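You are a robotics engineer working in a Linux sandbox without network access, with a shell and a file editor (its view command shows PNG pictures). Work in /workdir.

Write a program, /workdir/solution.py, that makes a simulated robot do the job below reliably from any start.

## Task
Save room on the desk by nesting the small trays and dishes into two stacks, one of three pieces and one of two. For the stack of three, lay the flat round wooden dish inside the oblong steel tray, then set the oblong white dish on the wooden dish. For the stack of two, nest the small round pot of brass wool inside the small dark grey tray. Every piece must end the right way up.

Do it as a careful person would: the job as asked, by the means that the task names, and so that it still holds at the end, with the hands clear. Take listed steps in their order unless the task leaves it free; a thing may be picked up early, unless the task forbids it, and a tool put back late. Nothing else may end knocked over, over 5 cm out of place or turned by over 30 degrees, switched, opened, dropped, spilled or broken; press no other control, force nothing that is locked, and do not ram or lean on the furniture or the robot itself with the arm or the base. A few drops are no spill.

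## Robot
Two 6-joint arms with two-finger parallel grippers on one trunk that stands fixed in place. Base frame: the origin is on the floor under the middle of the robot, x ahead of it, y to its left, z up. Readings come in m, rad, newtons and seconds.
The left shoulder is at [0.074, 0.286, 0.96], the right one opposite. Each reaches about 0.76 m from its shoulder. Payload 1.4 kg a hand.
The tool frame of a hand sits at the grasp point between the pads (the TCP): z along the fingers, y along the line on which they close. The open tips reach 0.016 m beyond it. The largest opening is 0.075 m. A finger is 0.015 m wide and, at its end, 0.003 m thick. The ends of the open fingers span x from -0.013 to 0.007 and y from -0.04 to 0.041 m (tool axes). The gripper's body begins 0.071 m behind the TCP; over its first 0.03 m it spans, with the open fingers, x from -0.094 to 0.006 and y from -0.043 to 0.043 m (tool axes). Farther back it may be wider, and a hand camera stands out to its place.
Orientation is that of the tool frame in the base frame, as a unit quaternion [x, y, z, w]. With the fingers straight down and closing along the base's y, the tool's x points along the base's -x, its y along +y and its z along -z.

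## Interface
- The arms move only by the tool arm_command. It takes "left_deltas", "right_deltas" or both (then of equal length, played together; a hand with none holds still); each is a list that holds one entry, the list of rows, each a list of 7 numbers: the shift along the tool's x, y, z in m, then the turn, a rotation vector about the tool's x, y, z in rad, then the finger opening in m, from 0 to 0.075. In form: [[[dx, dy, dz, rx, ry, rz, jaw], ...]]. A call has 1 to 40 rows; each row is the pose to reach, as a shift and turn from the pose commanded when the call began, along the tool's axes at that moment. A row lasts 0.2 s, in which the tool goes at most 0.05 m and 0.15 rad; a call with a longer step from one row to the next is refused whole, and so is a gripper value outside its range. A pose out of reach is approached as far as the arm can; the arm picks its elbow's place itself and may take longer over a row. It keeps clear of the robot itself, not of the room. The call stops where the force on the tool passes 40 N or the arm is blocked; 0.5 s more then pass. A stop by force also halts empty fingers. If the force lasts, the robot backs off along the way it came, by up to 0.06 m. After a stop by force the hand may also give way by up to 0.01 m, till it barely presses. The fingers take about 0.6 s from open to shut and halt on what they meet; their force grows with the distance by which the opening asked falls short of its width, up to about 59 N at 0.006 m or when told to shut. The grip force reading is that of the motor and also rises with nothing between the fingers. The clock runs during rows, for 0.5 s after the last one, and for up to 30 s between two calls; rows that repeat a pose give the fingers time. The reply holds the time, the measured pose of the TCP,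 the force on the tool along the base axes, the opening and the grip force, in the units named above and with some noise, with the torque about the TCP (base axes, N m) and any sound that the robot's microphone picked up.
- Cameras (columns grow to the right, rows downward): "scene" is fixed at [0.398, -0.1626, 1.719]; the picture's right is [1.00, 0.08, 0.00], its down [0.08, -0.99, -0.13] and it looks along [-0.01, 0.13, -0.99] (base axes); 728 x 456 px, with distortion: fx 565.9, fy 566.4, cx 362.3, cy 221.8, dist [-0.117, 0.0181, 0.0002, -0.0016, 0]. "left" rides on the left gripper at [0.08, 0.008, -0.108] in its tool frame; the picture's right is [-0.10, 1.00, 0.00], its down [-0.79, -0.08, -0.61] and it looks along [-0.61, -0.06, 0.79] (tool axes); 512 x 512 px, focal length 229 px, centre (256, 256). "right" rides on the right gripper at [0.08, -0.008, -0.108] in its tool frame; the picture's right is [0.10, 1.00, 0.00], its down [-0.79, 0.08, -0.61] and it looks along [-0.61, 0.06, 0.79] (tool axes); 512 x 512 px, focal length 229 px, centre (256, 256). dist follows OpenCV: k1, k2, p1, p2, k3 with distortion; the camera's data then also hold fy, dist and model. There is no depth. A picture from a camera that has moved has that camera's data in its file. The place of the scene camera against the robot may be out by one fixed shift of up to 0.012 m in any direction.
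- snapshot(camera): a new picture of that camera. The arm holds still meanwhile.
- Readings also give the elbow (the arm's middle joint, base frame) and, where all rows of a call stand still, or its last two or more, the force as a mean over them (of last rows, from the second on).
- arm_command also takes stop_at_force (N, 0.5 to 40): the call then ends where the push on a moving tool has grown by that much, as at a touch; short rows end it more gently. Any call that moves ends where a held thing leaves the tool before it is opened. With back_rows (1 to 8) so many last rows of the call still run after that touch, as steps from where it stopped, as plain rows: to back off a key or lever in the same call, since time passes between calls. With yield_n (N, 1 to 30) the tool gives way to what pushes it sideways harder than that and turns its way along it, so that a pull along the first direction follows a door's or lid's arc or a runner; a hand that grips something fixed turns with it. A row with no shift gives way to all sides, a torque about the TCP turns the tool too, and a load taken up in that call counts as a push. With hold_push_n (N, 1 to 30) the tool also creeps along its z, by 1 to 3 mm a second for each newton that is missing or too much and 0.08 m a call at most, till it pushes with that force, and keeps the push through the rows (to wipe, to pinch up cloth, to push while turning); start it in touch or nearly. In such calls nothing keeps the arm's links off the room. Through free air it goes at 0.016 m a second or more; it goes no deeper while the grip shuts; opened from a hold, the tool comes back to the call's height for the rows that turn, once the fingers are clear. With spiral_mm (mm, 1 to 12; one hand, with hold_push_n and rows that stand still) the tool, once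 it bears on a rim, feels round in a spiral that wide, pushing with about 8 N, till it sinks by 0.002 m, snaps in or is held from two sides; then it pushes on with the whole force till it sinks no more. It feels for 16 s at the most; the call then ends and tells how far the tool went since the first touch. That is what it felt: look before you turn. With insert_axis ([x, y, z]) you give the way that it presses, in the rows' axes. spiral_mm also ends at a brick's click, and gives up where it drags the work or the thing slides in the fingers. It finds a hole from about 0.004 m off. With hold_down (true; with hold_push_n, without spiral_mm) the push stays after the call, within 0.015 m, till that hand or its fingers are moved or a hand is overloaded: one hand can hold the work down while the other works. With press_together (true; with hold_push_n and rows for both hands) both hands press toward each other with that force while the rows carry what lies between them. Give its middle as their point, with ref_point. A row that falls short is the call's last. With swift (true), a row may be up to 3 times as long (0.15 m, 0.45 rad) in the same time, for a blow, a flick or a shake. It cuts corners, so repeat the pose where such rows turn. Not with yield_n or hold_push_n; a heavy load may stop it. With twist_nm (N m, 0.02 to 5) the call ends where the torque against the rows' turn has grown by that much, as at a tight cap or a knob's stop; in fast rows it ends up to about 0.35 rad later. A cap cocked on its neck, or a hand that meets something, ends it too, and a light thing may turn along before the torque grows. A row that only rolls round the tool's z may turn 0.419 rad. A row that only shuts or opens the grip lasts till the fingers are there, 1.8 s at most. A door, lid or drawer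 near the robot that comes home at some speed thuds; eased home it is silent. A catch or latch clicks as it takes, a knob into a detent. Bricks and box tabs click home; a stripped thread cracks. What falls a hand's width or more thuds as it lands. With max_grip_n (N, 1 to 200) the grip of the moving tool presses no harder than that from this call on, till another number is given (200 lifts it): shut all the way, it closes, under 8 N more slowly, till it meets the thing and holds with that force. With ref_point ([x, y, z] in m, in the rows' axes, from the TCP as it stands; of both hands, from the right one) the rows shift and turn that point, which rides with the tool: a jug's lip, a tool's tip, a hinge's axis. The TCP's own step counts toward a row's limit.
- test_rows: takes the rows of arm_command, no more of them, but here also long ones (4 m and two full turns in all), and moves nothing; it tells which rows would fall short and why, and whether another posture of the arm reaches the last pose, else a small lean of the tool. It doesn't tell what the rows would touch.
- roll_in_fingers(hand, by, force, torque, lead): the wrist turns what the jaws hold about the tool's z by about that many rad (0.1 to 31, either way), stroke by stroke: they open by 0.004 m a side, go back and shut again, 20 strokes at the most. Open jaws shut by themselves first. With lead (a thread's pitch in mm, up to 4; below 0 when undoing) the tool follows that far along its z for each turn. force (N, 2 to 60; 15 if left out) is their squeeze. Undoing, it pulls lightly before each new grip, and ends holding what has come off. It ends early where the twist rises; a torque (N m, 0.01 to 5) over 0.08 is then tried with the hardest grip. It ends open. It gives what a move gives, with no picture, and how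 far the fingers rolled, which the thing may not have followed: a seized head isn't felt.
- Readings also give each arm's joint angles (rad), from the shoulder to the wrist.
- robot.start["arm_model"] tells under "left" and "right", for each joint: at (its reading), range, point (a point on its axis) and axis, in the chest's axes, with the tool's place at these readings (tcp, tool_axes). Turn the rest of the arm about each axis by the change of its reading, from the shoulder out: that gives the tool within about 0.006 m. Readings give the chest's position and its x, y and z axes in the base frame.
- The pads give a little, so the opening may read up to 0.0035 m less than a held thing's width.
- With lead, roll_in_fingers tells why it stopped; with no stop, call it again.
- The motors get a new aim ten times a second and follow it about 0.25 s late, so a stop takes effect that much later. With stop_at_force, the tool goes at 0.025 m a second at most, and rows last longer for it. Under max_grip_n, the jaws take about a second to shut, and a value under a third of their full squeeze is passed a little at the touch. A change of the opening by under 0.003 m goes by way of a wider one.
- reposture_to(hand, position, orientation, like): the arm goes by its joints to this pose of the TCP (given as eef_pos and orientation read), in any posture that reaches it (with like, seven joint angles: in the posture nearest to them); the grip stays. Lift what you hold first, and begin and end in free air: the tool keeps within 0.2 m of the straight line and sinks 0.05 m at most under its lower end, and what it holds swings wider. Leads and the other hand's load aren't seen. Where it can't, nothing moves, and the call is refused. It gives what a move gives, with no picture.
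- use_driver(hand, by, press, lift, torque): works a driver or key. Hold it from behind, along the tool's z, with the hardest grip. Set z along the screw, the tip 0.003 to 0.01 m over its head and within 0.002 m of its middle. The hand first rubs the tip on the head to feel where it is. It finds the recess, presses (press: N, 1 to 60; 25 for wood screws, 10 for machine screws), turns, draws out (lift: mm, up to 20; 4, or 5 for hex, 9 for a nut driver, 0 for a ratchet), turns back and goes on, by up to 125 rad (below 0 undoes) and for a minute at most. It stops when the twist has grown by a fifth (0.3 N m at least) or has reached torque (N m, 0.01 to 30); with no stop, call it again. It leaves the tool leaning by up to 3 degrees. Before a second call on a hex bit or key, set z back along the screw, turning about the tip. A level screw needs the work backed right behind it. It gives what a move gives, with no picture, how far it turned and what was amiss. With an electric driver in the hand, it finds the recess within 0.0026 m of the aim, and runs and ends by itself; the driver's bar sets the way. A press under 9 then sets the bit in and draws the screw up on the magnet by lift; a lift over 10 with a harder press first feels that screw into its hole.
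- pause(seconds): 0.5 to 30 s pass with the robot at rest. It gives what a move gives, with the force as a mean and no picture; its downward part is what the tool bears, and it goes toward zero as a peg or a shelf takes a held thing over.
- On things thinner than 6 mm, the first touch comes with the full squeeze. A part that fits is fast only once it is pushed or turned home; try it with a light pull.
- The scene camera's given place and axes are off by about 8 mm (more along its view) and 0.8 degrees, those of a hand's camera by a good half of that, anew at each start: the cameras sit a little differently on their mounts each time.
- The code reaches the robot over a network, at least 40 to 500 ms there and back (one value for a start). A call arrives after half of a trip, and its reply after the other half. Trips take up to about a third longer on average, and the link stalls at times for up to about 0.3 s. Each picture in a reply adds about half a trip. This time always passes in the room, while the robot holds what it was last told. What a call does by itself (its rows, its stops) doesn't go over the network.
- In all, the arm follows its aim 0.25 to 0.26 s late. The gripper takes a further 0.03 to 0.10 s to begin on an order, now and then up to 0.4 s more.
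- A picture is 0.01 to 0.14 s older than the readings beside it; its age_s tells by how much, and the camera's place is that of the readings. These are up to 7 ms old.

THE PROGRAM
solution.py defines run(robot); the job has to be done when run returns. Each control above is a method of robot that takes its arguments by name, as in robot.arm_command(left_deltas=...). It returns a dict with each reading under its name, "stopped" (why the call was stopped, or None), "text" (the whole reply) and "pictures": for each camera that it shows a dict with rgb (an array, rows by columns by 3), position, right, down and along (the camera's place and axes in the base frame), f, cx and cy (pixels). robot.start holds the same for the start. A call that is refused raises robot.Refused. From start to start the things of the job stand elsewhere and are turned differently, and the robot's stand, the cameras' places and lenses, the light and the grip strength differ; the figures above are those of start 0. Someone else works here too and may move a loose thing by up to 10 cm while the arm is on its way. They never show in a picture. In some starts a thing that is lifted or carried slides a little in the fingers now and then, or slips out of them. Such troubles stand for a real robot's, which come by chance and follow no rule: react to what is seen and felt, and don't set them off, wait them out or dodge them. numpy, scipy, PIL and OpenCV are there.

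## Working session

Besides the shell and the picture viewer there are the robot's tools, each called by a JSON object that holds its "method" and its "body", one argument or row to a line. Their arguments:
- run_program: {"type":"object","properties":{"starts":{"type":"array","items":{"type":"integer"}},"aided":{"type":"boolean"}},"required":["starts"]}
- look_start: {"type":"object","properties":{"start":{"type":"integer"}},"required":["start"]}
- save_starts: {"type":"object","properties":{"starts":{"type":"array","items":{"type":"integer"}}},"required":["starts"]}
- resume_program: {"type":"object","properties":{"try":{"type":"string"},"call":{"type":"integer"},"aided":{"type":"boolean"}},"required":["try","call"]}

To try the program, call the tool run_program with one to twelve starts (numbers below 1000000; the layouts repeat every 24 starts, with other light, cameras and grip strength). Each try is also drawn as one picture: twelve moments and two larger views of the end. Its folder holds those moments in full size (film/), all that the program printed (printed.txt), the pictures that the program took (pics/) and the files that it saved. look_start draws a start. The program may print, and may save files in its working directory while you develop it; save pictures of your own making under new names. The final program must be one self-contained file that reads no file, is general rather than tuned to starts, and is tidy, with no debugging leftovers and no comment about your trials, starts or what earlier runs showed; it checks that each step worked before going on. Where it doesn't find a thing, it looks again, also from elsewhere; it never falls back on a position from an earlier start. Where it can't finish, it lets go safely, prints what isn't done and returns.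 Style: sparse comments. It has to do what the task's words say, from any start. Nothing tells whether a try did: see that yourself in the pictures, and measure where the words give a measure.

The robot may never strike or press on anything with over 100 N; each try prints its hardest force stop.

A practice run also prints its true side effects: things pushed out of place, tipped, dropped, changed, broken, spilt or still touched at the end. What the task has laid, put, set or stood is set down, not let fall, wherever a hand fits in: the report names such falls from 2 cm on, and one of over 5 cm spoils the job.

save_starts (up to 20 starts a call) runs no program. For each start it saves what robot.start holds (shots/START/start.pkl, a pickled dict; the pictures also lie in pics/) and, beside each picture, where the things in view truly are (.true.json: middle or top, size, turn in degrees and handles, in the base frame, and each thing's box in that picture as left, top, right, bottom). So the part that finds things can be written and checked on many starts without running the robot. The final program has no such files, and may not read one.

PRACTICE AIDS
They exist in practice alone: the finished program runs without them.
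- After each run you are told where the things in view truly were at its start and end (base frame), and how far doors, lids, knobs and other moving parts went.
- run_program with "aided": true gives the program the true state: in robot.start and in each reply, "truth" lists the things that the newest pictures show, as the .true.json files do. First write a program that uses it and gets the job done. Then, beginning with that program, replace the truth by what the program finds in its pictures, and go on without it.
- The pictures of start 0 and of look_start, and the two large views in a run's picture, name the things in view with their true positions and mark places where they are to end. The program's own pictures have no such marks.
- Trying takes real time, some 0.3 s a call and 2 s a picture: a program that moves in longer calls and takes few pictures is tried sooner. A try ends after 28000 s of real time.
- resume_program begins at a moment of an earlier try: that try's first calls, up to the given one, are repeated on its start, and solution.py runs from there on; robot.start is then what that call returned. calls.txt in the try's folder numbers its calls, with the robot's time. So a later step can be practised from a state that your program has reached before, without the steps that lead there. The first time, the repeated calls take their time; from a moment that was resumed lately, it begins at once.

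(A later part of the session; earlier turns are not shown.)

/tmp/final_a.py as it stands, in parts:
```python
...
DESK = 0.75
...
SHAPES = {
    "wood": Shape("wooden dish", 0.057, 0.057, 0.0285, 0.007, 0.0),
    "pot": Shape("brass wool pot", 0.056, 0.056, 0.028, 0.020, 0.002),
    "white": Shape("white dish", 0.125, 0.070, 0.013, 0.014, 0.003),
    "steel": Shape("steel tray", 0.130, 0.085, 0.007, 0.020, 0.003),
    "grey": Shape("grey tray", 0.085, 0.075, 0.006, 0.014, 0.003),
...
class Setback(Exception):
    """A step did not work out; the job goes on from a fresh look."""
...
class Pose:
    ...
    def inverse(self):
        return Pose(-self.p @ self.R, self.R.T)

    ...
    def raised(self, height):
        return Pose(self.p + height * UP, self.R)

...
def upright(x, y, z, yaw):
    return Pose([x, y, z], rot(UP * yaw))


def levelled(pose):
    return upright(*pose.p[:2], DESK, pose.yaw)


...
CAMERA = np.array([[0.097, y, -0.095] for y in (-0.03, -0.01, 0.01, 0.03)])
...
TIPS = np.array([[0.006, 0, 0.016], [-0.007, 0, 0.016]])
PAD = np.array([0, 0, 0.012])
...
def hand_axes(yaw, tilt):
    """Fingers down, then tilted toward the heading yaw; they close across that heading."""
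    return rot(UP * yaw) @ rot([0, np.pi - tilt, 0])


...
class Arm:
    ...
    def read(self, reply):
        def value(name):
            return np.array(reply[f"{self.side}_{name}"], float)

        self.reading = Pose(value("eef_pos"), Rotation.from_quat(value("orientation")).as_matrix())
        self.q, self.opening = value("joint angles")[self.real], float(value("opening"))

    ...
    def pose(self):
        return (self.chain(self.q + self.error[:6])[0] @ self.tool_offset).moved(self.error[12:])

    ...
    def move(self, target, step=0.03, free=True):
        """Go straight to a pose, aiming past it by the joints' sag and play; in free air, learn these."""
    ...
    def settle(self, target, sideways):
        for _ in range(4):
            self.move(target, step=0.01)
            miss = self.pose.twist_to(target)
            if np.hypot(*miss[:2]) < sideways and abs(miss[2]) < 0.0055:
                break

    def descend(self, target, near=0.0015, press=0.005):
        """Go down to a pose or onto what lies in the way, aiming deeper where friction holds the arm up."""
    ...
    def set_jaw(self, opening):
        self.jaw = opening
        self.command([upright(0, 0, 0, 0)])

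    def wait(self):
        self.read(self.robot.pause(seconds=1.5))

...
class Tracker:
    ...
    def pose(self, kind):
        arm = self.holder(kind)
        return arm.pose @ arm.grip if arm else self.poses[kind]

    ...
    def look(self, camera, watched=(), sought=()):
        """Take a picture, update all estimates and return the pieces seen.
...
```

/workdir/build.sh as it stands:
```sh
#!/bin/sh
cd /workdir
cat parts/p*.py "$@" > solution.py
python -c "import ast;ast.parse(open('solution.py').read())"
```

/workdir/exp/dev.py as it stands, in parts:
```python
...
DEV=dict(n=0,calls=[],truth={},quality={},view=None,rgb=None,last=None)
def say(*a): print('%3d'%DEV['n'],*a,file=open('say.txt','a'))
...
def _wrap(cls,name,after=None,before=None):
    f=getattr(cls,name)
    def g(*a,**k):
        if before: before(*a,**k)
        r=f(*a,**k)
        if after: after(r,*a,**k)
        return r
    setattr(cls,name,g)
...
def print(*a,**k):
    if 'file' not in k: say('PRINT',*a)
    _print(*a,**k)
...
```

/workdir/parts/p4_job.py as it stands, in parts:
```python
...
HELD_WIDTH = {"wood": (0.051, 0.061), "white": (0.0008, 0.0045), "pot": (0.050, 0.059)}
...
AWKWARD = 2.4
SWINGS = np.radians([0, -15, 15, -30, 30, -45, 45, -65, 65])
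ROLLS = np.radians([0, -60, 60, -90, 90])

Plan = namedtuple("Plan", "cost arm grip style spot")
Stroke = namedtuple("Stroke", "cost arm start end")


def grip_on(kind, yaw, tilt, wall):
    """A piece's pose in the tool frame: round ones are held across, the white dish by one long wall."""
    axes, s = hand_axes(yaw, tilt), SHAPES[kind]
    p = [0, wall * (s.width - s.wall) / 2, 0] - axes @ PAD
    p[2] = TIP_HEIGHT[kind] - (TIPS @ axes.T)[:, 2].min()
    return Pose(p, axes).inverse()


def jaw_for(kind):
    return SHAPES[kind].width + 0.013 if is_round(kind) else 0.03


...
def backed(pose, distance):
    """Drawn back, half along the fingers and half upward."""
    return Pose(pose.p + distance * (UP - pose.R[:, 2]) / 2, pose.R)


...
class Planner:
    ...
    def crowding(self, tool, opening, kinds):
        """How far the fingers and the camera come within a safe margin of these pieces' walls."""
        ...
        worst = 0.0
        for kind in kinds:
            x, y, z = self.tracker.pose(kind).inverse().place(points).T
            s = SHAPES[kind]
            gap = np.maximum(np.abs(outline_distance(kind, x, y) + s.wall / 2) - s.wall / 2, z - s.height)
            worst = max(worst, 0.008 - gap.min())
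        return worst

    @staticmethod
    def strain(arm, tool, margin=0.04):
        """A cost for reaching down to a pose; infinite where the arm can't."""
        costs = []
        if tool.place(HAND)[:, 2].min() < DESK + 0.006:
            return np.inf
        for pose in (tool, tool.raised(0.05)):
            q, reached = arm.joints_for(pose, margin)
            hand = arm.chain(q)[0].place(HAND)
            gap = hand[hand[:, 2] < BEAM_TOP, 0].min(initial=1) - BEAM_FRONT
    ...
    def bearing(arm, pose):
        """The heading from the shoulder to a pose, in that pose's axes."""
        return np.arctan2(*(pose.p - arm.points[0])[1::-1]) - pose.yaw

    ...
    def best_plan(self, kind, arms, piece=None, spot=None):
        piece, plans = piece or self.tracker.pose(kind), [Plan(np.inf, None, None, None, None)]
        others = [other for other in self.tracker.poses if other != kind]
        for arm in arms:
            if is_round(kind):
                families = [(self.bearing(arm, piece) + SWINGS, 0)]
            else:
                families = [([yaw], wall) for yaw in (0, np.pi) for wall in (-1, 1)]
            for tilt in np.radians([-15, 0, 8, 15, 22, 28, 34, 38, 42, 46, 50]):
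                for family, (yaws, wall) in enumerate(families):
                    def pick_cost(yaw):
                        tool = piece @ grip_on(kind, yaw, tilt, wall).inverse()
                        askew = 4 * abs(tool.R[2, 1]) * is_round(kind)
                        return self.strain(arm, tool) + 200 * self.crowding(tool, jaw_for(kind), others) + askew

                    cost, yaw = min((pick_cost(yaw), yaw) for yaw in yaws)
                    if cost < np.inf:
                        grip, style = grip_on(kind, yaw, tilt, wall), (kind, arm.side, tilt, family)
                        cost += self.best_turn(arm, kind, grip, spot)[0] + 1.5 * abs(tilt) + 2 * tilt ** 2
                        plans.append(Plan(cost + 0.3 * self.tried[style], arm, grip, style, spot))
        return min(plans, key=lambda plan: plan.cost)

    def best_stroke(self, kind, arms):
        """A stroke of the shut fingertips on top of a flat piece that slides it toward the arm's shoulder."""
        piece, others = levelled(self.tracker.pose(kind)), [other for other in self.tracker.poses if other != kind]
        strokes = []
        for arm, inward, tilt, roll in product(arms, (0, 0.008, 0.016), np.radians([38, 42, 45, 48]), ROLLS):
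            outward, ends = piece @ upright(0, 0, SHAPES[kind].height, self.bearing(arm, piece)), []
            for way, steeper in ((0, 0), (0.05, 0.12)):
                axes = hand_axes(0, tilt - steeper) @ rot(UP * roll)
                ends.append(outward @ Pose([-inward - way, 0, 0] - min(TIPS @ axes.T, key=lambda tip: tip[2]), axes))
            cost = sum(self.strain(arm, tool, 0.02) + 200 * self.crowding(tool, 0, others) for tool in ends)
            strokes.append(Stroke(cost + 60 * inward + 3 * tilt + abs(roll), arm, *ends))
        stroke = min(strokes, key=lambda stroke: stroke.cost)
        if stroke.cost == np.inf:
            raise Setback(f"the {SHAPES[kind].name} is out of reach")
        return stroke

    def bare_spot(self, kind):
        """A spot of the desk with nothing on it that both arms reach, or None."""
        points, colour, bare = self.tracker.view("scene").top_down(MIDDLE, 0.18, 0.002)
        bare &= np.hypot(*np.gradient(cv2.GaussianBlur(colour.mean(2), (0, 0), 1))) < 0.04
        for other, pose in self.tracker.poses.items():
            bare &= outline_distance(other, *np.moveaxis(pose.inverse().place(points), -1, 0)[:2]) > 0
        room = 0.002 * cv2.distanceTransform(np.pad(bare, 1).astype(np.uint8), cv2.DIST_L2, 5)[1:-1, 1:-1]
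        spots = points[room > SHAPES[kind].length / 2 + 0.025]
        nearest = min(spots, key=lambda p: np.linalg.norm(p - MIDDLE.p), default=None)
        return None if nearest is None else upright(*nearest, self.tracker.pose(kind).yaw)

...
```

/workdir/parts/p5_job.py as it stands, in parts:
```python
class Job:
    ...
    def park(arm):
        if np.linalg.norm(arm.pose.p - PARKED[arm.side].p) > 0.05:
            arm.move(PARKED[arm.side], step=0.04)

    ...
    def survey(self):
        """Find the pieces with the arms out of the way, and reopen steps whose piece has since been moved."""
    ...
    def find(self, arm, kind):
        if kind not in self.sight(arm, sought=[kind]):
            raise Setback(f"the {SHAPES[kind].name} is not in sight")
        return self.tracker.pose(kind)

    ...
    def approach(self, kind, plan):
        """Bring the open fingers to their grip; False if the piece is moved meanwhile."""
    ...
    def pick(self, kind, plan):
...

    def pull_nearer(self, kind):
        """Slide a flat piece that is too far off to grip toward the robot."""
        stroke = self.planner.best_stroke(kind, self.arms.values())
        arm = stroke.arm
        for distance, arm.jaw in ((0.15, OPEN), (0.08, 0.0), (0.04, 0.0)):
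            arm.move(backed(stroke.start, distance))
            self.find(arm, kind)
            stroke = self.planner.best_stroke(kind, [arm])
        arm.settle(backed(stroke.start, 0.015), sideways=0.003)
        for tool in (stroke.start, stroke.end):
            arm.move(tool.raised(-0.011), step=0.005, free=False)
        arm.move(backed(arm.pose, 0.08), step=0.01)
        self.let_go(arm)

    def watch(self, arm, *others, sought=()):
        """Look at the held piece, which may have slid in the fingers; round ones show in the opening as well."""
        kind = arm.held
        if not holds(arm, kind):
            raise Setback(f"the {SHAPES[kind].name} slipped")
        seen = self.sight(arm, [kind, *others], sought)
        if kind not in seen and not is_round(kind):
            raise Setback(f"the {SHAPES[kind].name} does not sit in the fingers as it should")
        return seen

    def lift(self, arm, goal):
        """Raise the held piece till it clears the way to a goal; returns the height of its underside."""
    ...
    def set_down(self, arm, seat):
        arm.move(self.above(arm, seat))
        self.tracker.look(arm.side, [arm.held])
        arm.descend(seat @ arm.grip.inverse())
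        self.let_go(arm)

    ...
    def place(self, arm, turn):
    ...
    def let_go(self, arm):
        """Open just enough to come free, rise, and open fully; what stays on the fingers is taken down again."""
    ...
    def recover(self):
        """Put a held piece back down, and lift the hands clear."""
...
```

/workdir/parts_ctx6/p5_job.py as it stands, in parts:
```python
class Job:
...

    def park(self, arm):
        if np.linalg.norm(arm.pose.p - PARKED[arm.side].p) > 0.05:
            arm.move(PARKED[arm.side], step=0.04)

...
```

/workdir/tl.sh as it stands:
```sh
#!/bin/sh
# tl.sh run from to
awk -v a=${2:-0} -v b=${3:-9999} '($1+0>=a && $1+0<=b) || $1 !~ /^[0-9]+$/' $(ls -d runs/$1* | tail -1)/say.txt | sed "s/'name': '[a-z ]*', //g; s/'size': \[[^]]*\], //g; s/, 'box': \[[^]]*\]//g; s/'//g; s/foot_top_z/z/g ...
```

```bash
cd /workdir && python - <<'EOF'
import re
p4=open('parts/p4_job.py').read()
a=p4.index('    def best_stroke'); b=p4.index('    def bare_spot')
p4=p4[:a]+'''    def best_pinch(self, kind, arms):
        """A grip short of the middle of a round piece, which is good enough to slide it."""
        piece, others = self.tracker.pose(kind), [other for other in self.tracker.poses if other != kind]
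        for short, tilt, arm in product(np.arange(0.004, 0.025, 0.002), np.radians([44, 47]), arms):
            spot = levelled(piece) @ upright(0, 0, 0, self.bearing(arm, piece)) @ upright(-short, 0, 0, 0)
            tool = spot @ grip_on(kind, 0, tilt, 0).inverse()
            if self.strain(arm, tool, 0.02) < np.inf and self.crowding(tool, jaw_for(kind), others) < 0.005:
                return Plan(short, arm, tool.inverse() @ piece, None, None)
        raise Setback(f"the {SHAPES[kind].name} is out of reach")

'''+p4[b:]
p4=p4.replace('ROLLS = np.radians([0, -60, 60, -90, 90])\n','').replace('Stroke = namedtuple("Stroke", "cost arm start end")\n','')
open('parts/p4_job.py','w').write(p4)
p5=open('parts/p5_job.py').read()
a=p5.index('    def pull_nearer'); b=p5.index('    def watch')
p5=p5[:a]+'''    def pull_nearer(self, kind):
        """Slide a round piece that is too far off to lift toward the robot."""
        plan = self.planner.best_pinch(kind, self.arms.values())
        arm = plan.arm
        arm.move(backed(self.tracker.pose(kind) @ plan.grip.inverse(), 0.15))
        self.find(arm, kind)
        if self.approach(kind, self.planner.best_pinch(kind, [arm])):
            arm.set_jaw(0.0)
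            inward = (arm.points[0] - arm.pose.p) * [1, 1, 0]
            arm.move(Pose(arm.pose.p + 0.08 * inward, arm.pose.R), step=0.005, free=False)
        self.let_go(arm)

'''+p5[b:]
open('parts/p5_job.py','w').write(p5)
EOF
cat > exp/pull.py <<'EOF'

_wrap(Planner,'best_pinch',lambda k,pl,*a: say('PLAN pinch short %.0f'%(k.cost*1e3)))
def push_out(job,to):
    arm=job.arms['right']; tr=job.tracker
    def at(r,tilt):
        d=tr.pose('wood').p-arm.points[0]; h=np.arctan2(d[1],d[0]); axes=hand_axes(h,tilt)
        return Pose(np.r_[arm.points[0][:2]+r*np.array([np.cos(h),np.sin(h)]),DESK+0.0]-min(TIPS@axes.T,key=lambda t:t[2]),axes)
    r0=lambda: np.linalg.norm((tr.pose('wood').p-arm.points[0])[:2])
    for d in (0.15,0.06): arm.move(backed(at(r0()-0.04,0.75),d)); job.find(arm,'wood')
    arm.set_jaw(0.022); a,b=at(r0()-0.04,0.75),at(to-0.026,0.83)
    arm.descend(a); arm.move(b.raised(-0.004),step=0.005,free=False); arm.move(backed(arm.pose,0.08)); job.let_go(arm); job.survey(); say('PRINT pushed to r %.3f'%r0())
def _run(robot):
    job=Job(robot); job.survey(); arm=job.arms['right']
    for r in (0.665,0.672,0.678,0.684):
        push_out(job,r)
        try: job.pull_nearer('wood')
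        except Setback as e: print(e); job.recover()
        job.survey(); say('PRINT pulled to %.3f'%np.linalg.norm((job.tracker.pose('wood').p-arm.points[0])[:2]))
EOF
./build.sh exp/dev.py exp/pull.py
```

```text
(no output)
```

{"method": "run_program", "body": {
  "starts": [24],
  "aided": true
}}

```text
start 24: the program ran to its end; ended at 251 s after 140 calls; force stops 0; side effects: none; picture: runs/031_start24/film.png
truly, at the start (base frame, m): small wooden dish middle [0.66, -0.237, 0.753], turned 16.0 degrees; steel rod tray middle [0.462, 0.105, 0.76], turned -138.0 degrees; weighing dish middle [0.334, -0.001, 0.757], turned -131.0 degrees; brass wool tip cleaner middle [0.468, -0.173, 0.76], turned -21.0 degrees; small grey tray middle [0.593, -0.11, 0.757], turned -142.0 degrees; rechargeable battery middle [0.141, 0.283, 0.757], turned -45.0 degrees; solder wire reel middle [0.315, 0.322, 0.764], turned -45.0 degrees; rechargeable battery middle [0.177, 0.318, 0.757], turned -45.0 degrees; small copper square middle [0.449, 0.279, 0.764], turned -37.0 degrees; heatproof tile middle [0.449, 0.279, 0.756], turned -45.0 degrees; mobile phone middle [0.633, 0.088, 0.754], turned -52.0 degrees; soldering iron lead middle [0.294, 0.443, 0.757]
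truly, at the end (base frame, m): small wooden dish middle [0.683, -0.235, 0.754], turned 16.0 degrees; steel rod tray middle [0.462, 0.105, 0.76], turned -138.0 degrees; weighing dish middle [0.334, -0.001, 0.757], turned -131.0 degrees; brass wool tip cleaner middle [0.468, -0.173, 0.76], turned -21.0 degrees; small grey tray middle [0.593, -0.11, 0.757], turned -142.0 degrees; soldering iron lead middle [0.294, 0.443, 0.757]; solder wire reel middle [0.315, 0.322, 0.764], turned -45.0 degrees; soldering iron rest middle [0.449, 0.47, 0.772], turned -45.0 degrees; rechargeable battery middle [0.177, 0.318, 0.757], turned -45.0 degrees; small copper square middle [0.449, 0.279, 0.764], turned -37.0 degrees; heatproof tile middle [0.449, 0.279, 0.756], turned -45.0 degrees; rechargeable battery middle [0.141, 0.283, 0.757], turned -45.0 degrees; battery charger middle [0.612, 0.428, 0.763], turned -45.0 degrees; battery charger cord middle [0.653, 0.523, 0.768]
truly, parts that move: top pedestal drawer slides from 0 (shut) to 370 (open) mm: 0 at the start, 0 to 0 on the way, 0 at the end
```

```bash
cd /workdir && grep -E "PRINT|PLAN|jaw|STOP|Trace|MOVED" runs/031_start24/say.txt | cut -c1-150
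```

```text
  9   jaw r 22.0 -> 21.5 0.1 F [-3.2, -0.8, 1.6] z 67.5
 13   jaw r 22.0 -> 21.5 0.0 F [4.9, 0.1, -0.6] z 92.0
 14   jaw r 75.0 -> 75.0 0.2 F [6.7, 1.0, -1.0] z 91.9
 17 MOVED wood (63.0,6.0,1.0) 1 T 0
 18 PRINT pushed to r 0.673
 18 PLAN pinch short 4
 20 PLAN pinch short 4
 30   jaw r 0.0 -> 55.8 59.3 F [-6.9, -0.3, 0.8] z 16.7
 32   jaw r 60.8 -> 60.7 0.1 F [1.4, 0.2, -0.1] z 19.5
 34   jaw r 75.0 -> 74.9 0.0 F [-0.4, 0.1, -2.1] z 52.9
 37 MOVED wood (-51.0,-6.0,-1.0) 0 T 0
 38 PRINT pulled to 0.622
 43   jaw r 22.0 -> 22.3 0.0 F [-5.2, -1.6, 0.9] z 69.0
 47   jaw r 22.0 -> 22.3 0.1 F [5.7, 1.0, -1.3] z 92.0
 48   jaw r 75.0 -> 74.7 0.1 F [3.3, 0.2, -1.0] z 91.2
 51 MOVED wood (55.0,6.0,1.0) 0 T 0
 52 PRINT pushed to r 0.677
 52 PLAN pinch short 4
 54 PLAN pinch short 4
 64   jaw r 0.0 -> 55.9 59.1 F [1.5, -0.5, 1.5] z 16.3
 66   jaw r 60.9 -> 60.8 0.0 F [2.3, 0.2, -1.0] z 17.1
 68   jaw r 75.0 -> 75.1 0.0 F [-0.4, -0.5, -2.3] z 47.2
 71 MOVED wood (-53.0,-5.0,0.0) 0 T 0
 72 PRINT pulled to 0.624
 77   jaw r 22.0 -> 22.4 0.0 F [-4.5, -0.3, -0.1] z 71.7
 81   jaw r 22.0 -> 22.4 0.0 F [5.3, 0.3, -1.0] z 87.5
 82   jaw r 75.0 -> 74.9 0.0 F [6.1, 0.8, -2.0] z 86.8
 85 MOVED wood (60.0,8.0,0.0) 0 T 0
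 86 PRINT pushed to r 0.685
 86 PLAN pinch short 6
 88 PLAN pinch short 6
 98   jaw r 0.0 -> 55.7 59.4 F [3.3, -0.2, 1.9] z 16.1
100   jaw r 60.7 -> 60.8 0.1 F [-0.7, 0.6, -0.3] z 17.9
102   jaw r 75.0 -> 74.6 0.0 F [5.2, 0.7, -2.1] z 55.9
105 MOVED wood (-52.0,-5.0,0.0) 0 T 0
106 PRINT pulled to 0.632
111   jaw r 22.0 -> 22.5 0.2 F [-3.1, -0.2, 1.5] z 68.4
115   jaw r 22.0 -> 22.5 0.0 F [5.0, 0.6, -0.6] z 88.9
116   jaw r 75.0 -> 75.2 0.0 F [5.9, 0.8, -1.4] z 86.7
119 MOVED wood (54.0,4.0,0.0) -1 T 0
120 PRINT pushed to r 0.687
120 PLAN pinch short 8
122 PLAN pinch short 8
132   jaw r 0.0 -> 55.5 59.1 F [-1.4, -0.3, 2.4] z 16.1
134   jaw r 60.5 -> 60.5 0.1 F [-0.2, -0.7, -1.3] z 16.0
136   jaw r 75.0 -> 74.8 0.1 F [-1.7, 1.0, -2.9] z 47.1
139 MOVED wood (-53.0,-6.0,0.0) 0 T 0
140 PRINT pulled to 0.633
```

```bash
cd /workdir && cp -r parts parts_pinch && cp parts_ctx6/p4_job.py parts_ctx6/p5_job.py parts/ && python - <<'EOF'
p5=open('parts/p5_job.py').read()
assert '    def park(self, arm):' in p5
p5=p5.replace('    def park(self, arm):','    @staticmethod\n    def park(arm):')
open('parts/p5_job.py','w').write(p5)
EOF
./build.sh && diff solution.py /tmp/final_a.py; python - <<'EOF'
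p4=open('/workdir/parts/p4_job.py').read()
p4=p4.replace('''def grip_on(kind, yaw, tilt, wall):''','''def grip_on(kind, yaw, tilt, short, wall):''')
p4=p4.replace('''    p = [0, wall * (s.width - s.wall) / 2, 0] - axes @ PAD
''','''    p = [-short * np.cos(yaw), wall * (s.width - s.wall) / 2 - short * np.sin(yaw), 0] - axes @ PAD
''')
p4=p4.replace('''            for tilt in np.radians([-15, 0, 8, 15, 22, 28, 34, 38, 42, 46, 50]):
''','''            for tilt, short in STANCES:
''')
p4=p4.replace('grip_on(kind, yaw, tilt, wall).inverse()','grip_on(kind, yaw, tilt, short, wall).inverse()')
p4=p4.replace('''grip, style = grip_on(kind, yaw, tilt, wall), (kind, arm.side, tilt, family)''','''grip, style = grip_on(kind, yaw, tilt, short, wall), (kind, arm.side, tilt, family)''')
p4=p4.replace('''plans.append(Plan(cost + 0.3 * self.tried[style], arm, grip, style, spot))''','''plans.append(Plan(cost + 200 * short + 0.3 * self.tried[style], arm, grip, style, spot))''')
p4=p4.replace('''SWINGS = np.radians([0, -15, 15, -30, 30, -45, 45, -65, 65])
''','''SWINGS = np.radians([0, -15, 15, -30, 30, -45, 45, -65, 65])
# The fingers' tilt, and how far short of its middle they take a piece that lies at the limit of reach.
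STANCES = ([(tilt, 0.0) for tilt in np.radians([-15, 0, 8, 15, 22, 28, 34, 38, 42, 46, 50])]
           + [(np.radians(47), short) for short in (0.005, 0.01, 0.015, 0.02)])
''')
open('/workdir/parts/p4_job.py','w').write(p4)
EOF
cat > exp/short.py <<'EOF'

HELD_WIDTH['wood']=(0.035,0.061); HELD_WIDTH['pot']=(0.035,0.061)
def _run(robot):
    global STANCES
    job=Job(robot); job.survey(); arm=job.arms['right']
    for kind,short in (('wood',0.01),('wood',0.015),('wood',0.02),('wood',0.024),('pot',0.01),('pot',0.015),('pot',0.02)):
        STANCES=[(np.radians(47),short)]; say('PRINT',kind,short)
        try:
            spot=levelled(job.tracker.pose(kind))
            plan=job.planner.best_plan(kind,[arm],spot=spot)
            if not plan.arm: say('PRINT no plan'); continue
            job.pick(kind,plan); job.lift(arm,spot); job.watch(arm); arm.wait(); arm.wait(); job.watch(arm)
            job.set_down(arm,job.refuge)
        except Setback as e: print(e); job.recover()
        job.survey()
EOF
./build.sh exp/dev.py exp/short.py
```

```text
(no output)
```

{"method": "run_program", "body": {
  "starts": [24],
  "aided": true
}}

```text
start 24: the program ran to its end; ended at 219 s after 141 calls; force stops 0; side effects: none; picture: runs/032_start24/film.png
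truly, at the start (base frame, m): small wooden dish middle [0.66, -0.237, 0.753], turned 16.0 degrees; steel rod tray middle [0.462, 0.105, 0.76], turned -138.0 degrees; weighing dish middle [0.334, -0.001, 0.757], turned -131.0 degrees; brass wool tip cleaner middle [0.468, -0.173, 0.76], turned -21.0 degrees; small grey tray middle [0.593, -0.11, 0.757], turned -142.0 degrees; rechargeable battery middle [0.141, 0.283, 0.757], turned -45.0 degrees; solder wire reel middle [0.315, 0.322, 0.764], turned -45.0 degrees; rechargeable battery middle [0.177, 0.318, 0.757], turned -45.0 degrees; small copper square middle [0.449, 0.279, 0.764], turned -37.0 degrees; heatproof tile middle [0.449, 0.279, 0.756], turned -45.0 degrees; mobile phone middle [0.633, 0.088, 0.754], turned -52.0 degrees; soldering iron lead middle [0.294, 0.443, 0.757]
truly, at the end (base frame, m): small wooden dish middle [0.731, -0.232, 0.754], turned -39.0 degrees; steel rod tray middle [0.462, 0.105, 0.76], turned -138.0 degrees; weighing dish middle [0.334, -0.001, 0.757], turned -131.0 degrees; brass wool tip cleaner middle [0.56, -0.146, 0.76], turned -69.0 degrees; small grey tray middle [0.611, -0.098, 0.757], turned -140.0 degrees; soldering iron lead middle [0.294, 0.443, 0.757]; solder wire reel middle [0.315, 0.322, 0.764], turned -45.0 degrees; soldering iron rest middle [0.449, 0.47, 0.772], turned -45.0 degrees; rechargeable battery middle [0.177, 0.318, 0.757], turned -45.0 degrees; small copper square middle [0.449, 0.279, 0.764], turned -37.0 degrees; heatproof tile middle [0.449, 0.279, 0.756], turned -45.0 degrees; rechargeable battery middle [0.141, 0.283, 0.757], turned -45.0 degrees; battery charger middle [0.612, 0.428, 0.763], turned -45.0 degrees; battery charger cord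 middle [0.653, 0.523, 0.768]
truly, parts that move: top pedestal drawer slides from 0 (shut) to 370 (open) mm: 0 at the start, 0 to 0 on the way, 0 at the end
the fingers did not close on the wooden dish
the fingers did not close on the wooden dish
the fingers did not close on the wooden dish
the fingers did not close on the brass wool pot
the fingers did not close on the brass wool pot
the fingers did not close on the brass wool pot
```

```bash
cd /workdir && grep -E "PRINT|jaw r 0.0|STOP|Trace|MOVED" runs/032_start24/say.txt | cut -c1-150; W=170 ./tl.sh 032 10 34
```

```text
  4 PRINT wood 0.01
 16   jaw r 0.0 -> 55.6 58.7 F [-2.5, 0.0, 2.5] z 15.9
 32 MOVED wood (5.0,1.0,-33.0) 0 T 0
 33 PRINT wood 0.015
 45   jaw r 0.0 -> 0.0 45.2 F [-2.6, 0.2, 1.9] z 17.4
 45 PRINT the fingers did not close on the wooden dish
 51 MOVED wood (32.0,2.0,0.0) -31 T 0
 52 PRINT wood 0.02
 64   jaw r 0.0 -> 0.0 45.6 F [-7.4, -0.3, 2.8] z 18.2
 64 PRINT the fingers did not close on the wooden dish
 70 MOVED wood (18.0,2.0,0.0) -21 T 0
 71 PRINT wood 0.024
 83   jaw r 0.0 -> 0.0 45.4 F [-4.5, -0.1, 4.0] z 18.3
 83 PRINT the fingers did not close on the wooden dish
 89 MOVED wood (15.0,0.0,0.0) -3 T 0
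 90 PRINT pot 0.01
100   jaw r 0.0 -> 0.0 43.9 F [-2.2, 0.2, 1.1] z 25.7
100 PRINT the fingers did not close on the brass wool pot
106 MOVED pot (52.0,16.0,0.0) -39 T 0
107 PRINT pot 0.015
117   jaw r 0.0 -> 0.0 37.4 F [-1.8, -1.2, 2.4] z 27.1
117 PRINT the fingers did not close on the brass wool pot
123 MOVED pot (23.0,6.0,0.0) 0 T 0
123 MOVED grey (5.0,3.0,0.0) 0 T 0
124 PRINT pot 0.02
134   jaw r 0.0 -> 0.1 44.9 F [-3.1, -1.2, 1.1] z 28.0
134 PRINT the fingers did not close on the brass wool pot
140 MOVED pot (17.0,5.0,0.0) -9 T 0
140 MOVED grey (13.0,9.0,0.0) 2 T 0
 10 look r wood q0.67 z-0.0 l0.0 e(8.5,4.0,0.5) T0
 11   move r to (641.8,-235.9,31.8) err (-1.8,0.0,-0.6) (-0.1,0.3,0.1) e1.48 F [-7.0, -0.3, 3.1] open 70.0 
 12   move r to (649.8,-235.0,13.3) err (1.4,-0.2,2.7) (-0.1,-0.5,-0.1) e1.42 F [-7.0, -0.4, 1.8] open 70.0 contact
 13   move r to (649.8,-235.0,10.6) err (2.8,-0.2,5.0) (0.0,-0.7,-0.0) e1.42 F [-3.3, -0.9, 2.8] open 70.0 contact
 14   move r to (649.8,-235.0,8.3) err (3.4,0.1,7.5) (0.0,-1.1,0.1) e1.42 F [-1.8, 0.1, 3.8] open 70.0 contact
 15 look r wood q0.78 z-0.0 l0.0 e(8.7,4.1,0.5) T0
 16   jaw r 0.0 -> 55.6 58.7 F [-2.5, 0.0, 2.5] z 15.9
 17   move r to (652.1,-235.9,49.9) err (-1.1,-0.3,-2.9) (-0.1,0.3,-0.0) e1.42 F [3.6, 0.6, -4.1] open 55.6 
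 18 look r wood q0.58 z32.3 l2.1 e(9.2,3.6,2.8) T0 grip(-0.0,0.1,22.1)
 21 look r wood q0.61 z32.8 l2.3 e(9.5,3.5,2.3) T0 grip(-0.0,0.1,22.1)
 22   move r to (652.9,-234.7,49.3) err (0.9,-0.2,1.3) (0.0,-0.1,0.1) e1.34 F [-4.0, -0.1, 1.0] open 55.6 
 23 look r wood q0.53 z35.9 l1.5 e(8.4,3.9,2.4) T2 grip(-0.3,0.0,21.5)
 24   move r to (653.5,-234.6,15.1) err (1.2,0.1,2.7) (-0.0,-0.8,0.0) e1.32 F [-9.3, -0.4, 3.1] open 55.6 contact
 25   move r to (653.5,-234.6,12.4) err (3.0,0.6,5.6) (-0.0,-0.8,0.0) e1.31 F [-6.6, 0.0, 2.1] open 55.6 contact
 26   move r to (653.5,-234.6,10.1) err (5.5,0.8,7.6) (0.1,-1.2,0.1) e1.30 F [-2.2, -0.8, 2.7] open 55.6 contact
 27   jaw r 60.6 -> 60.6 0.0 F [-0.5, -1.6, 2.8] z 16.7
 28   move r to (658.9,-233.9,47.7) err (-0.4,0.3,-0.5) (-0.1,-0.1,0.1) e1.29 F [-1.2, -0.3, -2.1] open 60.6 
 29   jaw r 75.0 -> 74.7 0.1 F [-1.0, -0.2, -2.3] z 47.2
 30   move r to (638.5,-235.9,94.0) err (3.9,-0.2,2.6) (-0.0,-1.0,-0.2) e1.38 F [1.8, 0.8, -1.1] open 74.7 
 31   move r to (300.0,-450.0,230.0) err (-0.7,1.4,-2.7) (0.7,0.9,-0.0) e1.60 F [-0.2, -0.2, -1.2] open 74.7 
 32 MOVED wood (5.0,1.0,-33.0) 0 T 0
 32 look s wood q0.75 z4.4 l1.9 e(7.6,3.9,3.9) T0|pot q0.95 z-0.0 l0.0 e(6.4,2.0,-0.0) T0|white q0.98 z0.0 l0.0 e(4.2,0.7,0.0)1.1 T0|steel q0.98 z-0.0 l0.0 e(3.8,2.0,-0.0
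 33 look s wood q0.75 z5.5 l2.1 e(7.3,4.1,5.0) T0|pot|white|steel|grey
 33 PRINT wood 0.015
 33 PLAN wood to spot (673.5,-231.9) right tilt 47 family 0 cost 5.94
 34   move r to (593.0,-240.1,142.2) err (0.1,2.8,0.7) (0.2,-0.2,-0.1) e1.68 F [-4.9, -1.1, 0.2] open 74.7 
```

```bash
cd /workdir && grep -H "MOVED" runs/0[0-2]*/say.txt | awk '{for(i=1;i<=NF;i++) if($i=="MOVED"){k=$(i+1); v=$(i+2)}; gsub(/[()]/,"",v); split(v,a,","); d=sqrt(a[1]^2+a[2]^2); if(d>20 && a[3]<3 && a[3]>-3) print $1,$2,k,v,d}' | head -30
python - <<'EOF'
import json,glob,numpy as np
N={'wood':'small wooden dish','steel':'steel rod tray','white':'weighing dish','pot':'brass wool tip cleaner','grey':'small grey tray'}
R={k:[] for k in N}
for d in sorted(glob.glob('shots/*')):
    n=d.split('/')[-1]
    if not n.isdigit() or int(n)>23: continue
    f=glob.glob(d+'/pics/*scene*.true.json')
    if not f: continue
    T=json.load(open(f[0])); T=T if isinstance(T,list) else T.get('things',T)
    for k,nm in N.items():
        for t in T:
            if t['name']==nm:
                c=t['centre']; R[k].append(min(np.hypot(c[0]-.074,c[1]-s*.286) for s in(1,-1)))
for k in R: print(k,len(R[k]),np.round(sorted(R[k]),2))
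EOF
```

```text
runs/017_start1/say.txt: 76 pot 28.0,87.0,0.0 91.3947
runs/017_start1/say.txt:103 MOVED pot 18.0,-49.0,1.0 52.2015
runs/017_start1/say.txt:103 MOVED grey 18.0,-50.0,2.0 53.1413
runs/017_start1/say.txt:105 MOVED pot -35.0,99.0,-1.0 105.005
runs/017_start1/say.txt:105 MOVED grey -35.0,99.0,-1.0 105.005
runs/017_start1/say.txt:116 MOVED pot 125.0,165.0,2.0 207.002
runs/017_start1/say.txt:116 MOVED grey 125.0,165.0,2.0 207.002
runs/017_start1/say.txt:142 MOVED pot 127.0,156.0,-2.0 201.159
runs/017_start1/say.txt:168 MOVED pot 123.0,160.0,-1.0 201.814
runs/017_start1/say.txt:168 MOVED grey 123.0,160.0,-1.0 201.814
runs/017_start15/say.txt: 10 wood 54.0,-41.0,1.0 67.8012
runs/017_start19/say.txt: 10 wood 42.0,-47.0,1.0 63.0317
runs/018_start4/say.txt: 10 wood -74.0,-34.0,0.0 81.4371
runs/019_start27/say.txt: 13 wood 92.0,-31.0,1.0 97.0824
runs/021_start34/say.txt: 10 wood 52.0,56.0,0.0 76.4199
runs/021_start37/say.txt: 10 wood 53.0,-38.0,1.0 65.215
runs/021_start37/say.txt: 13 wood 22.0,-16.0,0.0 27.2029
runs/022_start39/say.txt: 10 wood 72.0,-5.0,0.0 72.1734
runs/023_start26/say.txt: 10 wood 34.0,77.0,0.0 84.1724
runs/024_start21/say.txt: 10 wood -40.0,42.0,0.0 58
runs/028_start1007/say.txt: 10 wood 68.0,-31.0,0.0 74.7329
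runs/029_start24/say.txt: 20 wood 40.0,4.0,1.0 40.1995
wood 24 [0.43 0.45 0.45 0.46 0.48 0.49 0.5  0.51 0.51 0.51 0.51 0.52 0.52 0.52
 0.53 0.53 0.53 0.54 0.56 0.56 0.59 0.59 0.6  0.6 ]
steel 24 [0.38 0.39 0.41 0.41 0.41 0.43 0.43 0.43 0.44 0.44 0.46 0.46 0.46 0.46
 0.46 0.47 0.47 0.48 0.48 0.5  0.51 0.51 0.52 0.54]
white 24 [0.21 0.23 0.25 0.26 0.27 0.27 0.27 0.29 0.29 0.3  0.3  0.32 0.33 0.33
 0.33 0.33 0.33 0.34 0.34 0.37 0.37 0.39 0.39 0.39]
pot 24 [0.35 0.36 0.36 0.38 0.4  0.41 0.41 0.42 0.42 0.42 0.43 0.43 0.44 0.45
 0.45 0.46 0.46 0.46 0.47 0.47 0.48 0.49 0.51 0.54]
grey 24 [0.49 0.5  0.52 0.52 0.53 0.54 0.55 0.55 0.55 0.55 0.56 0.56 0.57 0.57
 0.57 0.58 0.58 0.58 0.59 0.59 0.6  0.6  0.61 0.66]
```

```bash
cd /workdir && cat parts/p3*.py
```

```text
def variance(*spreads):
    return np.diag(np.concatenate(spreads) ** 2)


class Tracker:
    """One Kalman filter over the errors of both arms, of the scene camera and of each piece's pose."""

    SLID = variance([0.02, 0.02, 0.0002, 0.002, 0.002, 0.2])
    LOOSE = variance([0.006] * 3, [0.08] * 3)
    LEEWAY = variance([0.004, 0.004, 0.001, 0.01, 0.01, 0.05])
    GRIPPED = variance([0.003, 0.0006, 0.003], [0.015, 0.04, 0.015])
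    JITTER = variance([0.0002] * 3, [0.0015] * 3)
    SURE = {kind: 0.4 if kind == "wood" else 0.55 for kind in SHAPES}
    YAWS = np.radians(np.arange(0, 180, 3))
    DRIFT = variance([0] * 12, [0.0015] * 3, [0.003] * 3)

    def __init__(self, robot, arms):
        self.robot, self.arms = robot, arms
        blocks = {side: variance(arm.ERROR_SPREAD) for side, arm in arms.items()}
        blocks["scene"] = variance([0.009, 0.009, 0.012], [0.012] * 3)
        blocks.update({kind: self.SLID for kind in SHAPES})
        ends = np.cumsum([len(block) for block in blocks.values()])
        self.slots = {name: slice(end - len(blocks[name]), end) for name, end in zip(blocks, ends)}
        self.cov = block_diag(*blocks.values())
        self.scene_error = np.zeros(6)
        self.poses, self.handled, self.latest = {}, set(), None

    def holder(self, kind):
        return next((arm for arm in self.arms.values() if arm.held == kind), None)

    def pose(self, kind):
        arm = self.holder(kind)
        return arm.pose @ arm.grip if arm else self.poses[kind]

    def put(self, kind, pose, cov):
        slot = self.slots[kind]
        self.poses[kind], self.cov[slot], self.cov[:, slot] = pose, 0, 0
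        self.cov[slot, slot] = cov

    def view(self, camera):
        if camera == "scene":
            view = View(self.robot.snapshot(camera="scene")["pictures"]["scene"])
            view.pose = view.pose.moved(self.scene_error)
            for arm in self.arms.values():
                for link in arm.links():
                    view.free *= view.shadow(link)
        else:
            arm, slot = self.arms[camera], self.slots[camera]
            view = arm.view()
            self.cov[slot, slot] += self.DRIFT * min(0.2 + arm.travel / 0.04, 3)
            arm.travel = 0.0
        view.find_desk_colour()
        self.latest = view
        return view

    def colour_shows(self, kind):
        """Whether the latest picture has a piece's colour where that piece should be."""
        view, inner = self.latest, self.pose(kind).place(RIMS[kind][0] * [0.5, 0.5, 1])
        return looks_like(kind, view.sample(view.project(inner)[None])[0] - view.desk).mean() > 0.15

    def mask(self, view, kind):
        """Leaves out what the other pieces hide of this one."""
        mask, top = 1, hull(kind, self.pose(kind))[:, 2].max()
        for other in self.poses:
            pose = self.pose(other)
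            around = outline_distance(other, *pose.inverse().place(self.pose(kind).p)[:2]) < 0
            below = self.pose(kind).p[2] > pose.p[2]
            corners = hull(other, pose)
            ahead = ((corners - view.pose.p) @ view.pose.R[:, 2]).min() > 0.01
            if other != kind and ahead and corners[:, 2].max() > top and not (around and below):
                mask = mask * view.shadow(corners, 1)
        return mask

    def share_in_view(self, view, kind, mask, wanted):
        points = outline(kind, self.pose(kind))[0]
        rays = points - view.pose.p
        steep = -rays[:, 2] > (0.12 if wanted else 0.25) * np.linalg.norm(rays, axis=1)
        return (view.sample(view.project(points)[None], mask)[1][0] & steep & (rays @ view.pose.R[:, 2] > 0.02)).mean()

    def effects(self, camera, view, kinds):
        """The twists of the camera and of these pieces for a change of the state, and their covariance."""
        effects = np.zeros((6 + 6 * len(kinds), len(self.cov)))
        arm = self.arms.get(camera)
        effects[:6, self.slots[camera]] = twist_at(view.pose.p - arm.pose.p) @ arm.error_effect() if arm else np.eye(6)
        for i, kind in enumerate(kinds, 1):
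            rows, holder = slice(6 * i, 6 * i + 6), self.holder(kind)
            effects[rows, self.slots[kind]] = np.eye(6)
            if holder:
                reach = self.pose(kind).p - holder.pose.p
                effects[rows, self.slots[holder.side]] = twist_at(reach) @ holder.error_effect()
        return effects, effects @ self.cov @ effects.T + block_diag(*[self.JITTER] * (1 + len(kinds)))

    def match_nearby(self, camera, view, kind, mask):
        pose = self.pose(kind)
        ray = pose.p - view.pose.p
        relative = np.c_[-twist_at(ray), np.eye(6)]
        spread = np.sqrt(np.diag(relative @ self.effects(camera, view, [kind])[1] @ relative.T))
        radius = min(0.04, 0.01 + 3 * spread[:2].max() + 2 * spread[2] * np.hypot(*ray[:2]) / -ray[2])
        turns, sizes = min(int(spread[5] / 0.015) + 1, 4), min(int(2.2 * spread[2] / -ray[2] / 0.03 + 0.5), 3)
        return search(view, kind, pose, radius, 0.045 * np.arange(-turns, turns + 1),
                      1 + 0.03 * np.arange(-sizes, sizes + 1), mask)

    def measure(self, camera, view, matches, masks):
        """Fit the matched pieces, leaving out those that the picture does not bear out."""
        while matches:
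            poses = {kind: self.pose(kind) for kind in matches}
            leeway = [self.LEEWAY * (not self.holder(kind)) for kind in matches]
            prior = self.effects(camera, view, list(matches))[1] + block_diag(0 * self.LEEWAY, *leeway)
            firm = {kind: Match(0.0, poses[kind], 1.0) for kind in matches if self.holder(kind)}
            starts = [{**matches, **firm}] * bool(firm) + [matches]
            result = best_fit(fit(view, poses, prior, start, masks) for start in starts)
            good = [kind for kind in matches if result.quality[kind] > self.SURE[kind]]
            if len(good) == len(matches):
                return result
            matches = {kind: matches[kind] for kind in good}
        return None

    def absorb(self, camera, view, result):
        kinds = list(result.quality)

        def agreement(extra=0):
            prior = self.effects(camera, view, kinds)[1] + extra
            return result.evidence @ np.linalg.solve(result.information + np.linalg.inv(prior), result.evidence)

        loose = [kind for kind in kinds if not self.holder(kind)]
        for _ in loose:
            options = [(agreement(block_diag(0 * cov, *[cov * (k == kind) for k in kinds])) - toll, kind, cov)
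                       for kind in loose for cov, toll in ((self.SLID, 16), (self.LOOSE + self.SLID, 45))]
            gain, kind, cov = max(options, key=lambda option: option[0])
            if gain < agreement():
                break
            self.cov[self.slots[kind], self.slots[kind]] += cov
        effects, prior = self.effects(camera, view, kinds)
        after = np.linalg.inv(result.information + np.linalg.inv(prior))
        gain = self.cov @ effects.T @ np.linalg.inv(prior)
        change = gain @ after @ result.evidence
        self.cov = self.cov - gain @ (prior - after) @ gain.T
        self.cov = (self.cov + self.cov.T) / 2
        self.scene_error += change[self.slots["scene"]]
        for kind in self.poses:
            arm = self.holder(kind)
            if arm:
                arm.grip = arm.pose.inverse() @ self.pose(kind).moved(change[self.slots[kind]])
            else:
                self.poses[kind] = self.poses[kind].moved(change[self.slots[kind]])
        for side, arm in self.arms.items():
            arm.error += change[self.slots[side]]
        view.pose = view.pose.moved(effects[:6] @ change)

    def look(self, camera, watched=(), sought=()):
        """Take a picture, update all estimates and return the pieces seen.

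        Watched pieces count even when largely hidden; sought ones are looked for farther off as well.
        """
        for arm in self.arms.values():
            if arm.held:
                if is_round(arm.held):
                    arm.grip.p[1] = 0.0
                axes = block_diag(arm.pose.R, arm.pose.R)
                self.put(arm.held, self.pose(arm.held), axes @ self.GRIPPED @ axes.T)
        view = self.view(camera)
        masks = {kind: self.mask(view, kind) for kind in self.poses}
        matches = {}
        for kind in self.poses:
            wanted = kind in watched or kind in sought
            share = self.share_in_view(view, kind, masks[kind], wanted)
            near = camera == "scene" or np.linalg.norm(self.pose(kind).p - view.pose.p) < 0.45
            if near and share > (0.25 if wanted else 0.6):
                match = self.match_nearby(camera, view, kind, masks[kind])
                if match.score > 0.2 * share:
                    matches[kind] = match
                elif kind in watched:
                    matches[kind] = Match(0.0, self.pose(kind), 1.0)
        result = self.measure(camera, view, matches, masks)
        seen = list(result.quality) if result else []
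        if result:
            self.absorb(camera, view, result)
        for kind in sought:
            if kind not in seen and self.seek(camera, view, kind, seen):
                seen.append(kind)
        return seen

    def resting(self, kind, pose):
        """How a piece that drops here comes to lie on the desk and on the other pieces."""
        level, supports = levelled(pose), [RIMS[kind][0] * [1, 1, 0]]
        for other in self.poses:
            if other != kind and not self.holder(other):
                beneath = level.inverse() @ self.pose(other)
                rim = outline(other, beneath)[0]
                inside = outline_distance(other, *beneath.inverse().place(supports[0]).T[:2]) < 0
                supports += [rim[outline_distance(kind, *rim.T[:2]) < -0.002], supports[0][inside] + FLOOR * UP]
        x, y, z = np.vstack(supports).T
        along, across, height = linprog([0, 0, 1], -np.c_[x, y, np.ones_like(x)], -z, bounds=(None, None)).x
        return level @ Pose(height * UP, rot(np.arctan([across, -along, 0])))

    def candidates(self, camera, view, kind, mask):
        """Poses at which a piece may lie; one that was handled may have dropped onto another."""
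        handled, areas = kind in self.handled, []
        if kind in self.poses:
            areas.append((self.poses[kind].p[:2], 0.135))
        if camera == "scene":
            areas.append(((0.47, -0.03), 0.38))
        elif not areas:
            areas.append((self.arms[camera].pose.p[:2], 0.2))
        for (centre, radius), height in product(areas, (0, 0.01, 0.02) if handled else (0,)):
            match = search(view, kind, upright(*centre, DESK + height, 0), radius, self.YAWS, mask=mask)
            if match.score > (0.15 if handled else 0.25):
                yield self.resting(kind, match.pose) if handled else match.pose

    def seek(self, camera, view, kind, seen=()):
        """Search widely for a piece, away from the pieces already seen."""
        handled, mask = kind in self.handled, 1
        for other in seen:
            may_hold_it = handled or (is_round(kind) and SHAPES[other].length > SHAPES[kind].length)
            if self.holder(other) or not may_hold_it:
                mask = mask * view.shadow(hull(other, self.pose(other)), 0)
        poses, cov, spread = dict(self.poses), self.cov.copy(), self.SLID + self.LOOSE * handled
        best, quality = None, self.SURE[kind] + (0.1 if camera == "scene" else 0.15)
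        for guess in list(self.candidates(camera, view, kind, mask)):
            self.put(kind, guess, spread)
            if self.share_in_view(view, kind, mask, False) > 0.6:
                result = self.measure(camera, view, {kind: self.match_nearby(camera, view, kind, mask)}, {kind: mask})
                if result and result.quality[kind] > quality:
                    best, quality = (guess, result), result.quality[kind]
        self.poses, self.cov = poses, cov
        if best:
            self.put(kind, best[0], spread)
            self.absorb(camera, view, best[1])
        return best is not None
```

```bash
cd /workdir && cat > exp/tilt.py <<'EOF'

def _run(robot):
    job=Job(robot); job.survey(); arm=job.arms['right']
    w=job.tracker.pose('wood')
    for d in (0.15,0.07):
        arm.move(backed(levelled(w)@upright(0,0,0,job.planner.bearing(arm,w))@grip_on('wood',0,0.75,0,0).inverse(),d)); job.find(arm,'wood')
    w=job.tracker.pose('wood')
    for tilt in (44,47,50,53,56,59):
        tool=levelled(w)@upright(0,0,0,job.planner.bearing(arm,w))@grip_on('wood',0,np.radians(tilt),0,0).inverse()
        arm.settle(tool.raised(0.04),0.003); job.tracker.look('right',['wood'])
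        for h in (0.02,0.012,0.006,0.002,-0.002):
            arm.move(tool.raised(h),step=0.004,free=False); P=arm.pose
            say('PRINT tilt',tilt,'aim',h*1e3,'tip %.1f cam %.1f pitch %.1f'%((P.place(TIPS)[:,2].min()-DESK)*1e3,(P.place(CAMERA)[:,2].min()-DESK)*1e3,180-np.degrees(P.lean)),'F',DEV['last']['right_force'],DEV['last']['right_wrist_torque'])
            if P.p[2]-tool.raised(h).p[2]>0.006: break
        job.tracker.look('right',['wood'])
    arm.move(arm.pose.raised(0.08))
EOF
./build.sh exp/dev.py exp/tilt.py
```

```text
(no output)
```

{"method": "run_program", "body": {
  "starts": [24],
  "aided": true
}}

```text
start 24: the program ran to its end; ended at 99 s after 58 calls; force stops 0; side effects: none; picture: runs/033_start24/film.png
truly, at the start (base frame, m): small wooden dish middle [0.66, -0.237, 0.753], turned 16.0 degrees; steel rod tray middle [0.462, 0.105, 0.76], turned -138.0 degrees; weighing dish middle [0.334, -0.001, 0.757], turned -131.0 degrees; brass wool tip cleaner middle [0.468, -0.173, 0.76], turned -21.0 degrees; small grey tray middle [0.593, -0.11, 0.757], turned -142.0 degrees; rechargeable battery middle [0.141, 0.283, 0.757], turned -45.0 degrees; solder wire reel middle [0.315, 0.322, 0.764], turned -45.0 degrees; rechargeable battery middle [0.177, 0.318, 0.757], turned -45.0 degrees; small copper square middle [0.449, 0.279, 0.764], turned -37.0 degrees; heatproof tile middle [0.449, 0.279, 0.756], turned -45.0 degrees; mobile phone middle [0.633, 0.088, 0.754], turned -52.0 degrees; soldering iron lead middle [0.294, 0.443, 0.757]
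truly, at the end (base frame, m): small wooden dish middle [0.66, -0.237, 0.753], turned 16.0 degrees; steel rod tray middle [0.462, 0.105, 0.76], turned -138.0 degrees; weighing dish middle [0.334, -0.001, 0.757], turned -131.0 degrees; brass wool tip cleaner middle [0.468, -0.173, 0.76], turned -21.0 degrees; small grey tray middle [0.593, -0.11, 0.757], turned -142.0 degrees; marker pen middle [0.795, -0.11, 0.759], turned 23.0 degrees; photos disc middle [0.704, -0.018, 0.756], turned -25.0 degrees; photos disc holder middle [0.704, -0.018, 0.754], turned -38.0 degrees; soldering iron lead middle [0.294, 0.443, 0.757]; solder wire reel middle [0.315, 0.322, 0.764], turned -45.0 degrees; ink pad middle [0.912, -0.149, 0.758], turned -45.0 degrees; short copper rod middle [0.834, -0.438, 0.753], turned -45.0 degrees; short copper rod middle [0.863, -0.41, 0.753], turned -45.0 degrees; soldering iron rest middle [0.449, 0.47, 0.772], turned -45.0 degrees; short copper rod middle [0.806, -0.467, 0.753], turned -45.0 degrees; rechargeable battery middle [0.177, 0.318, 0.757], turned -45.0 degrees
truly, parts that move: top pedestal drawer slides from 0 (shut) to 370 (open) mm: 0 at the start, 0 to 0 on the way, 0 at the end
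```

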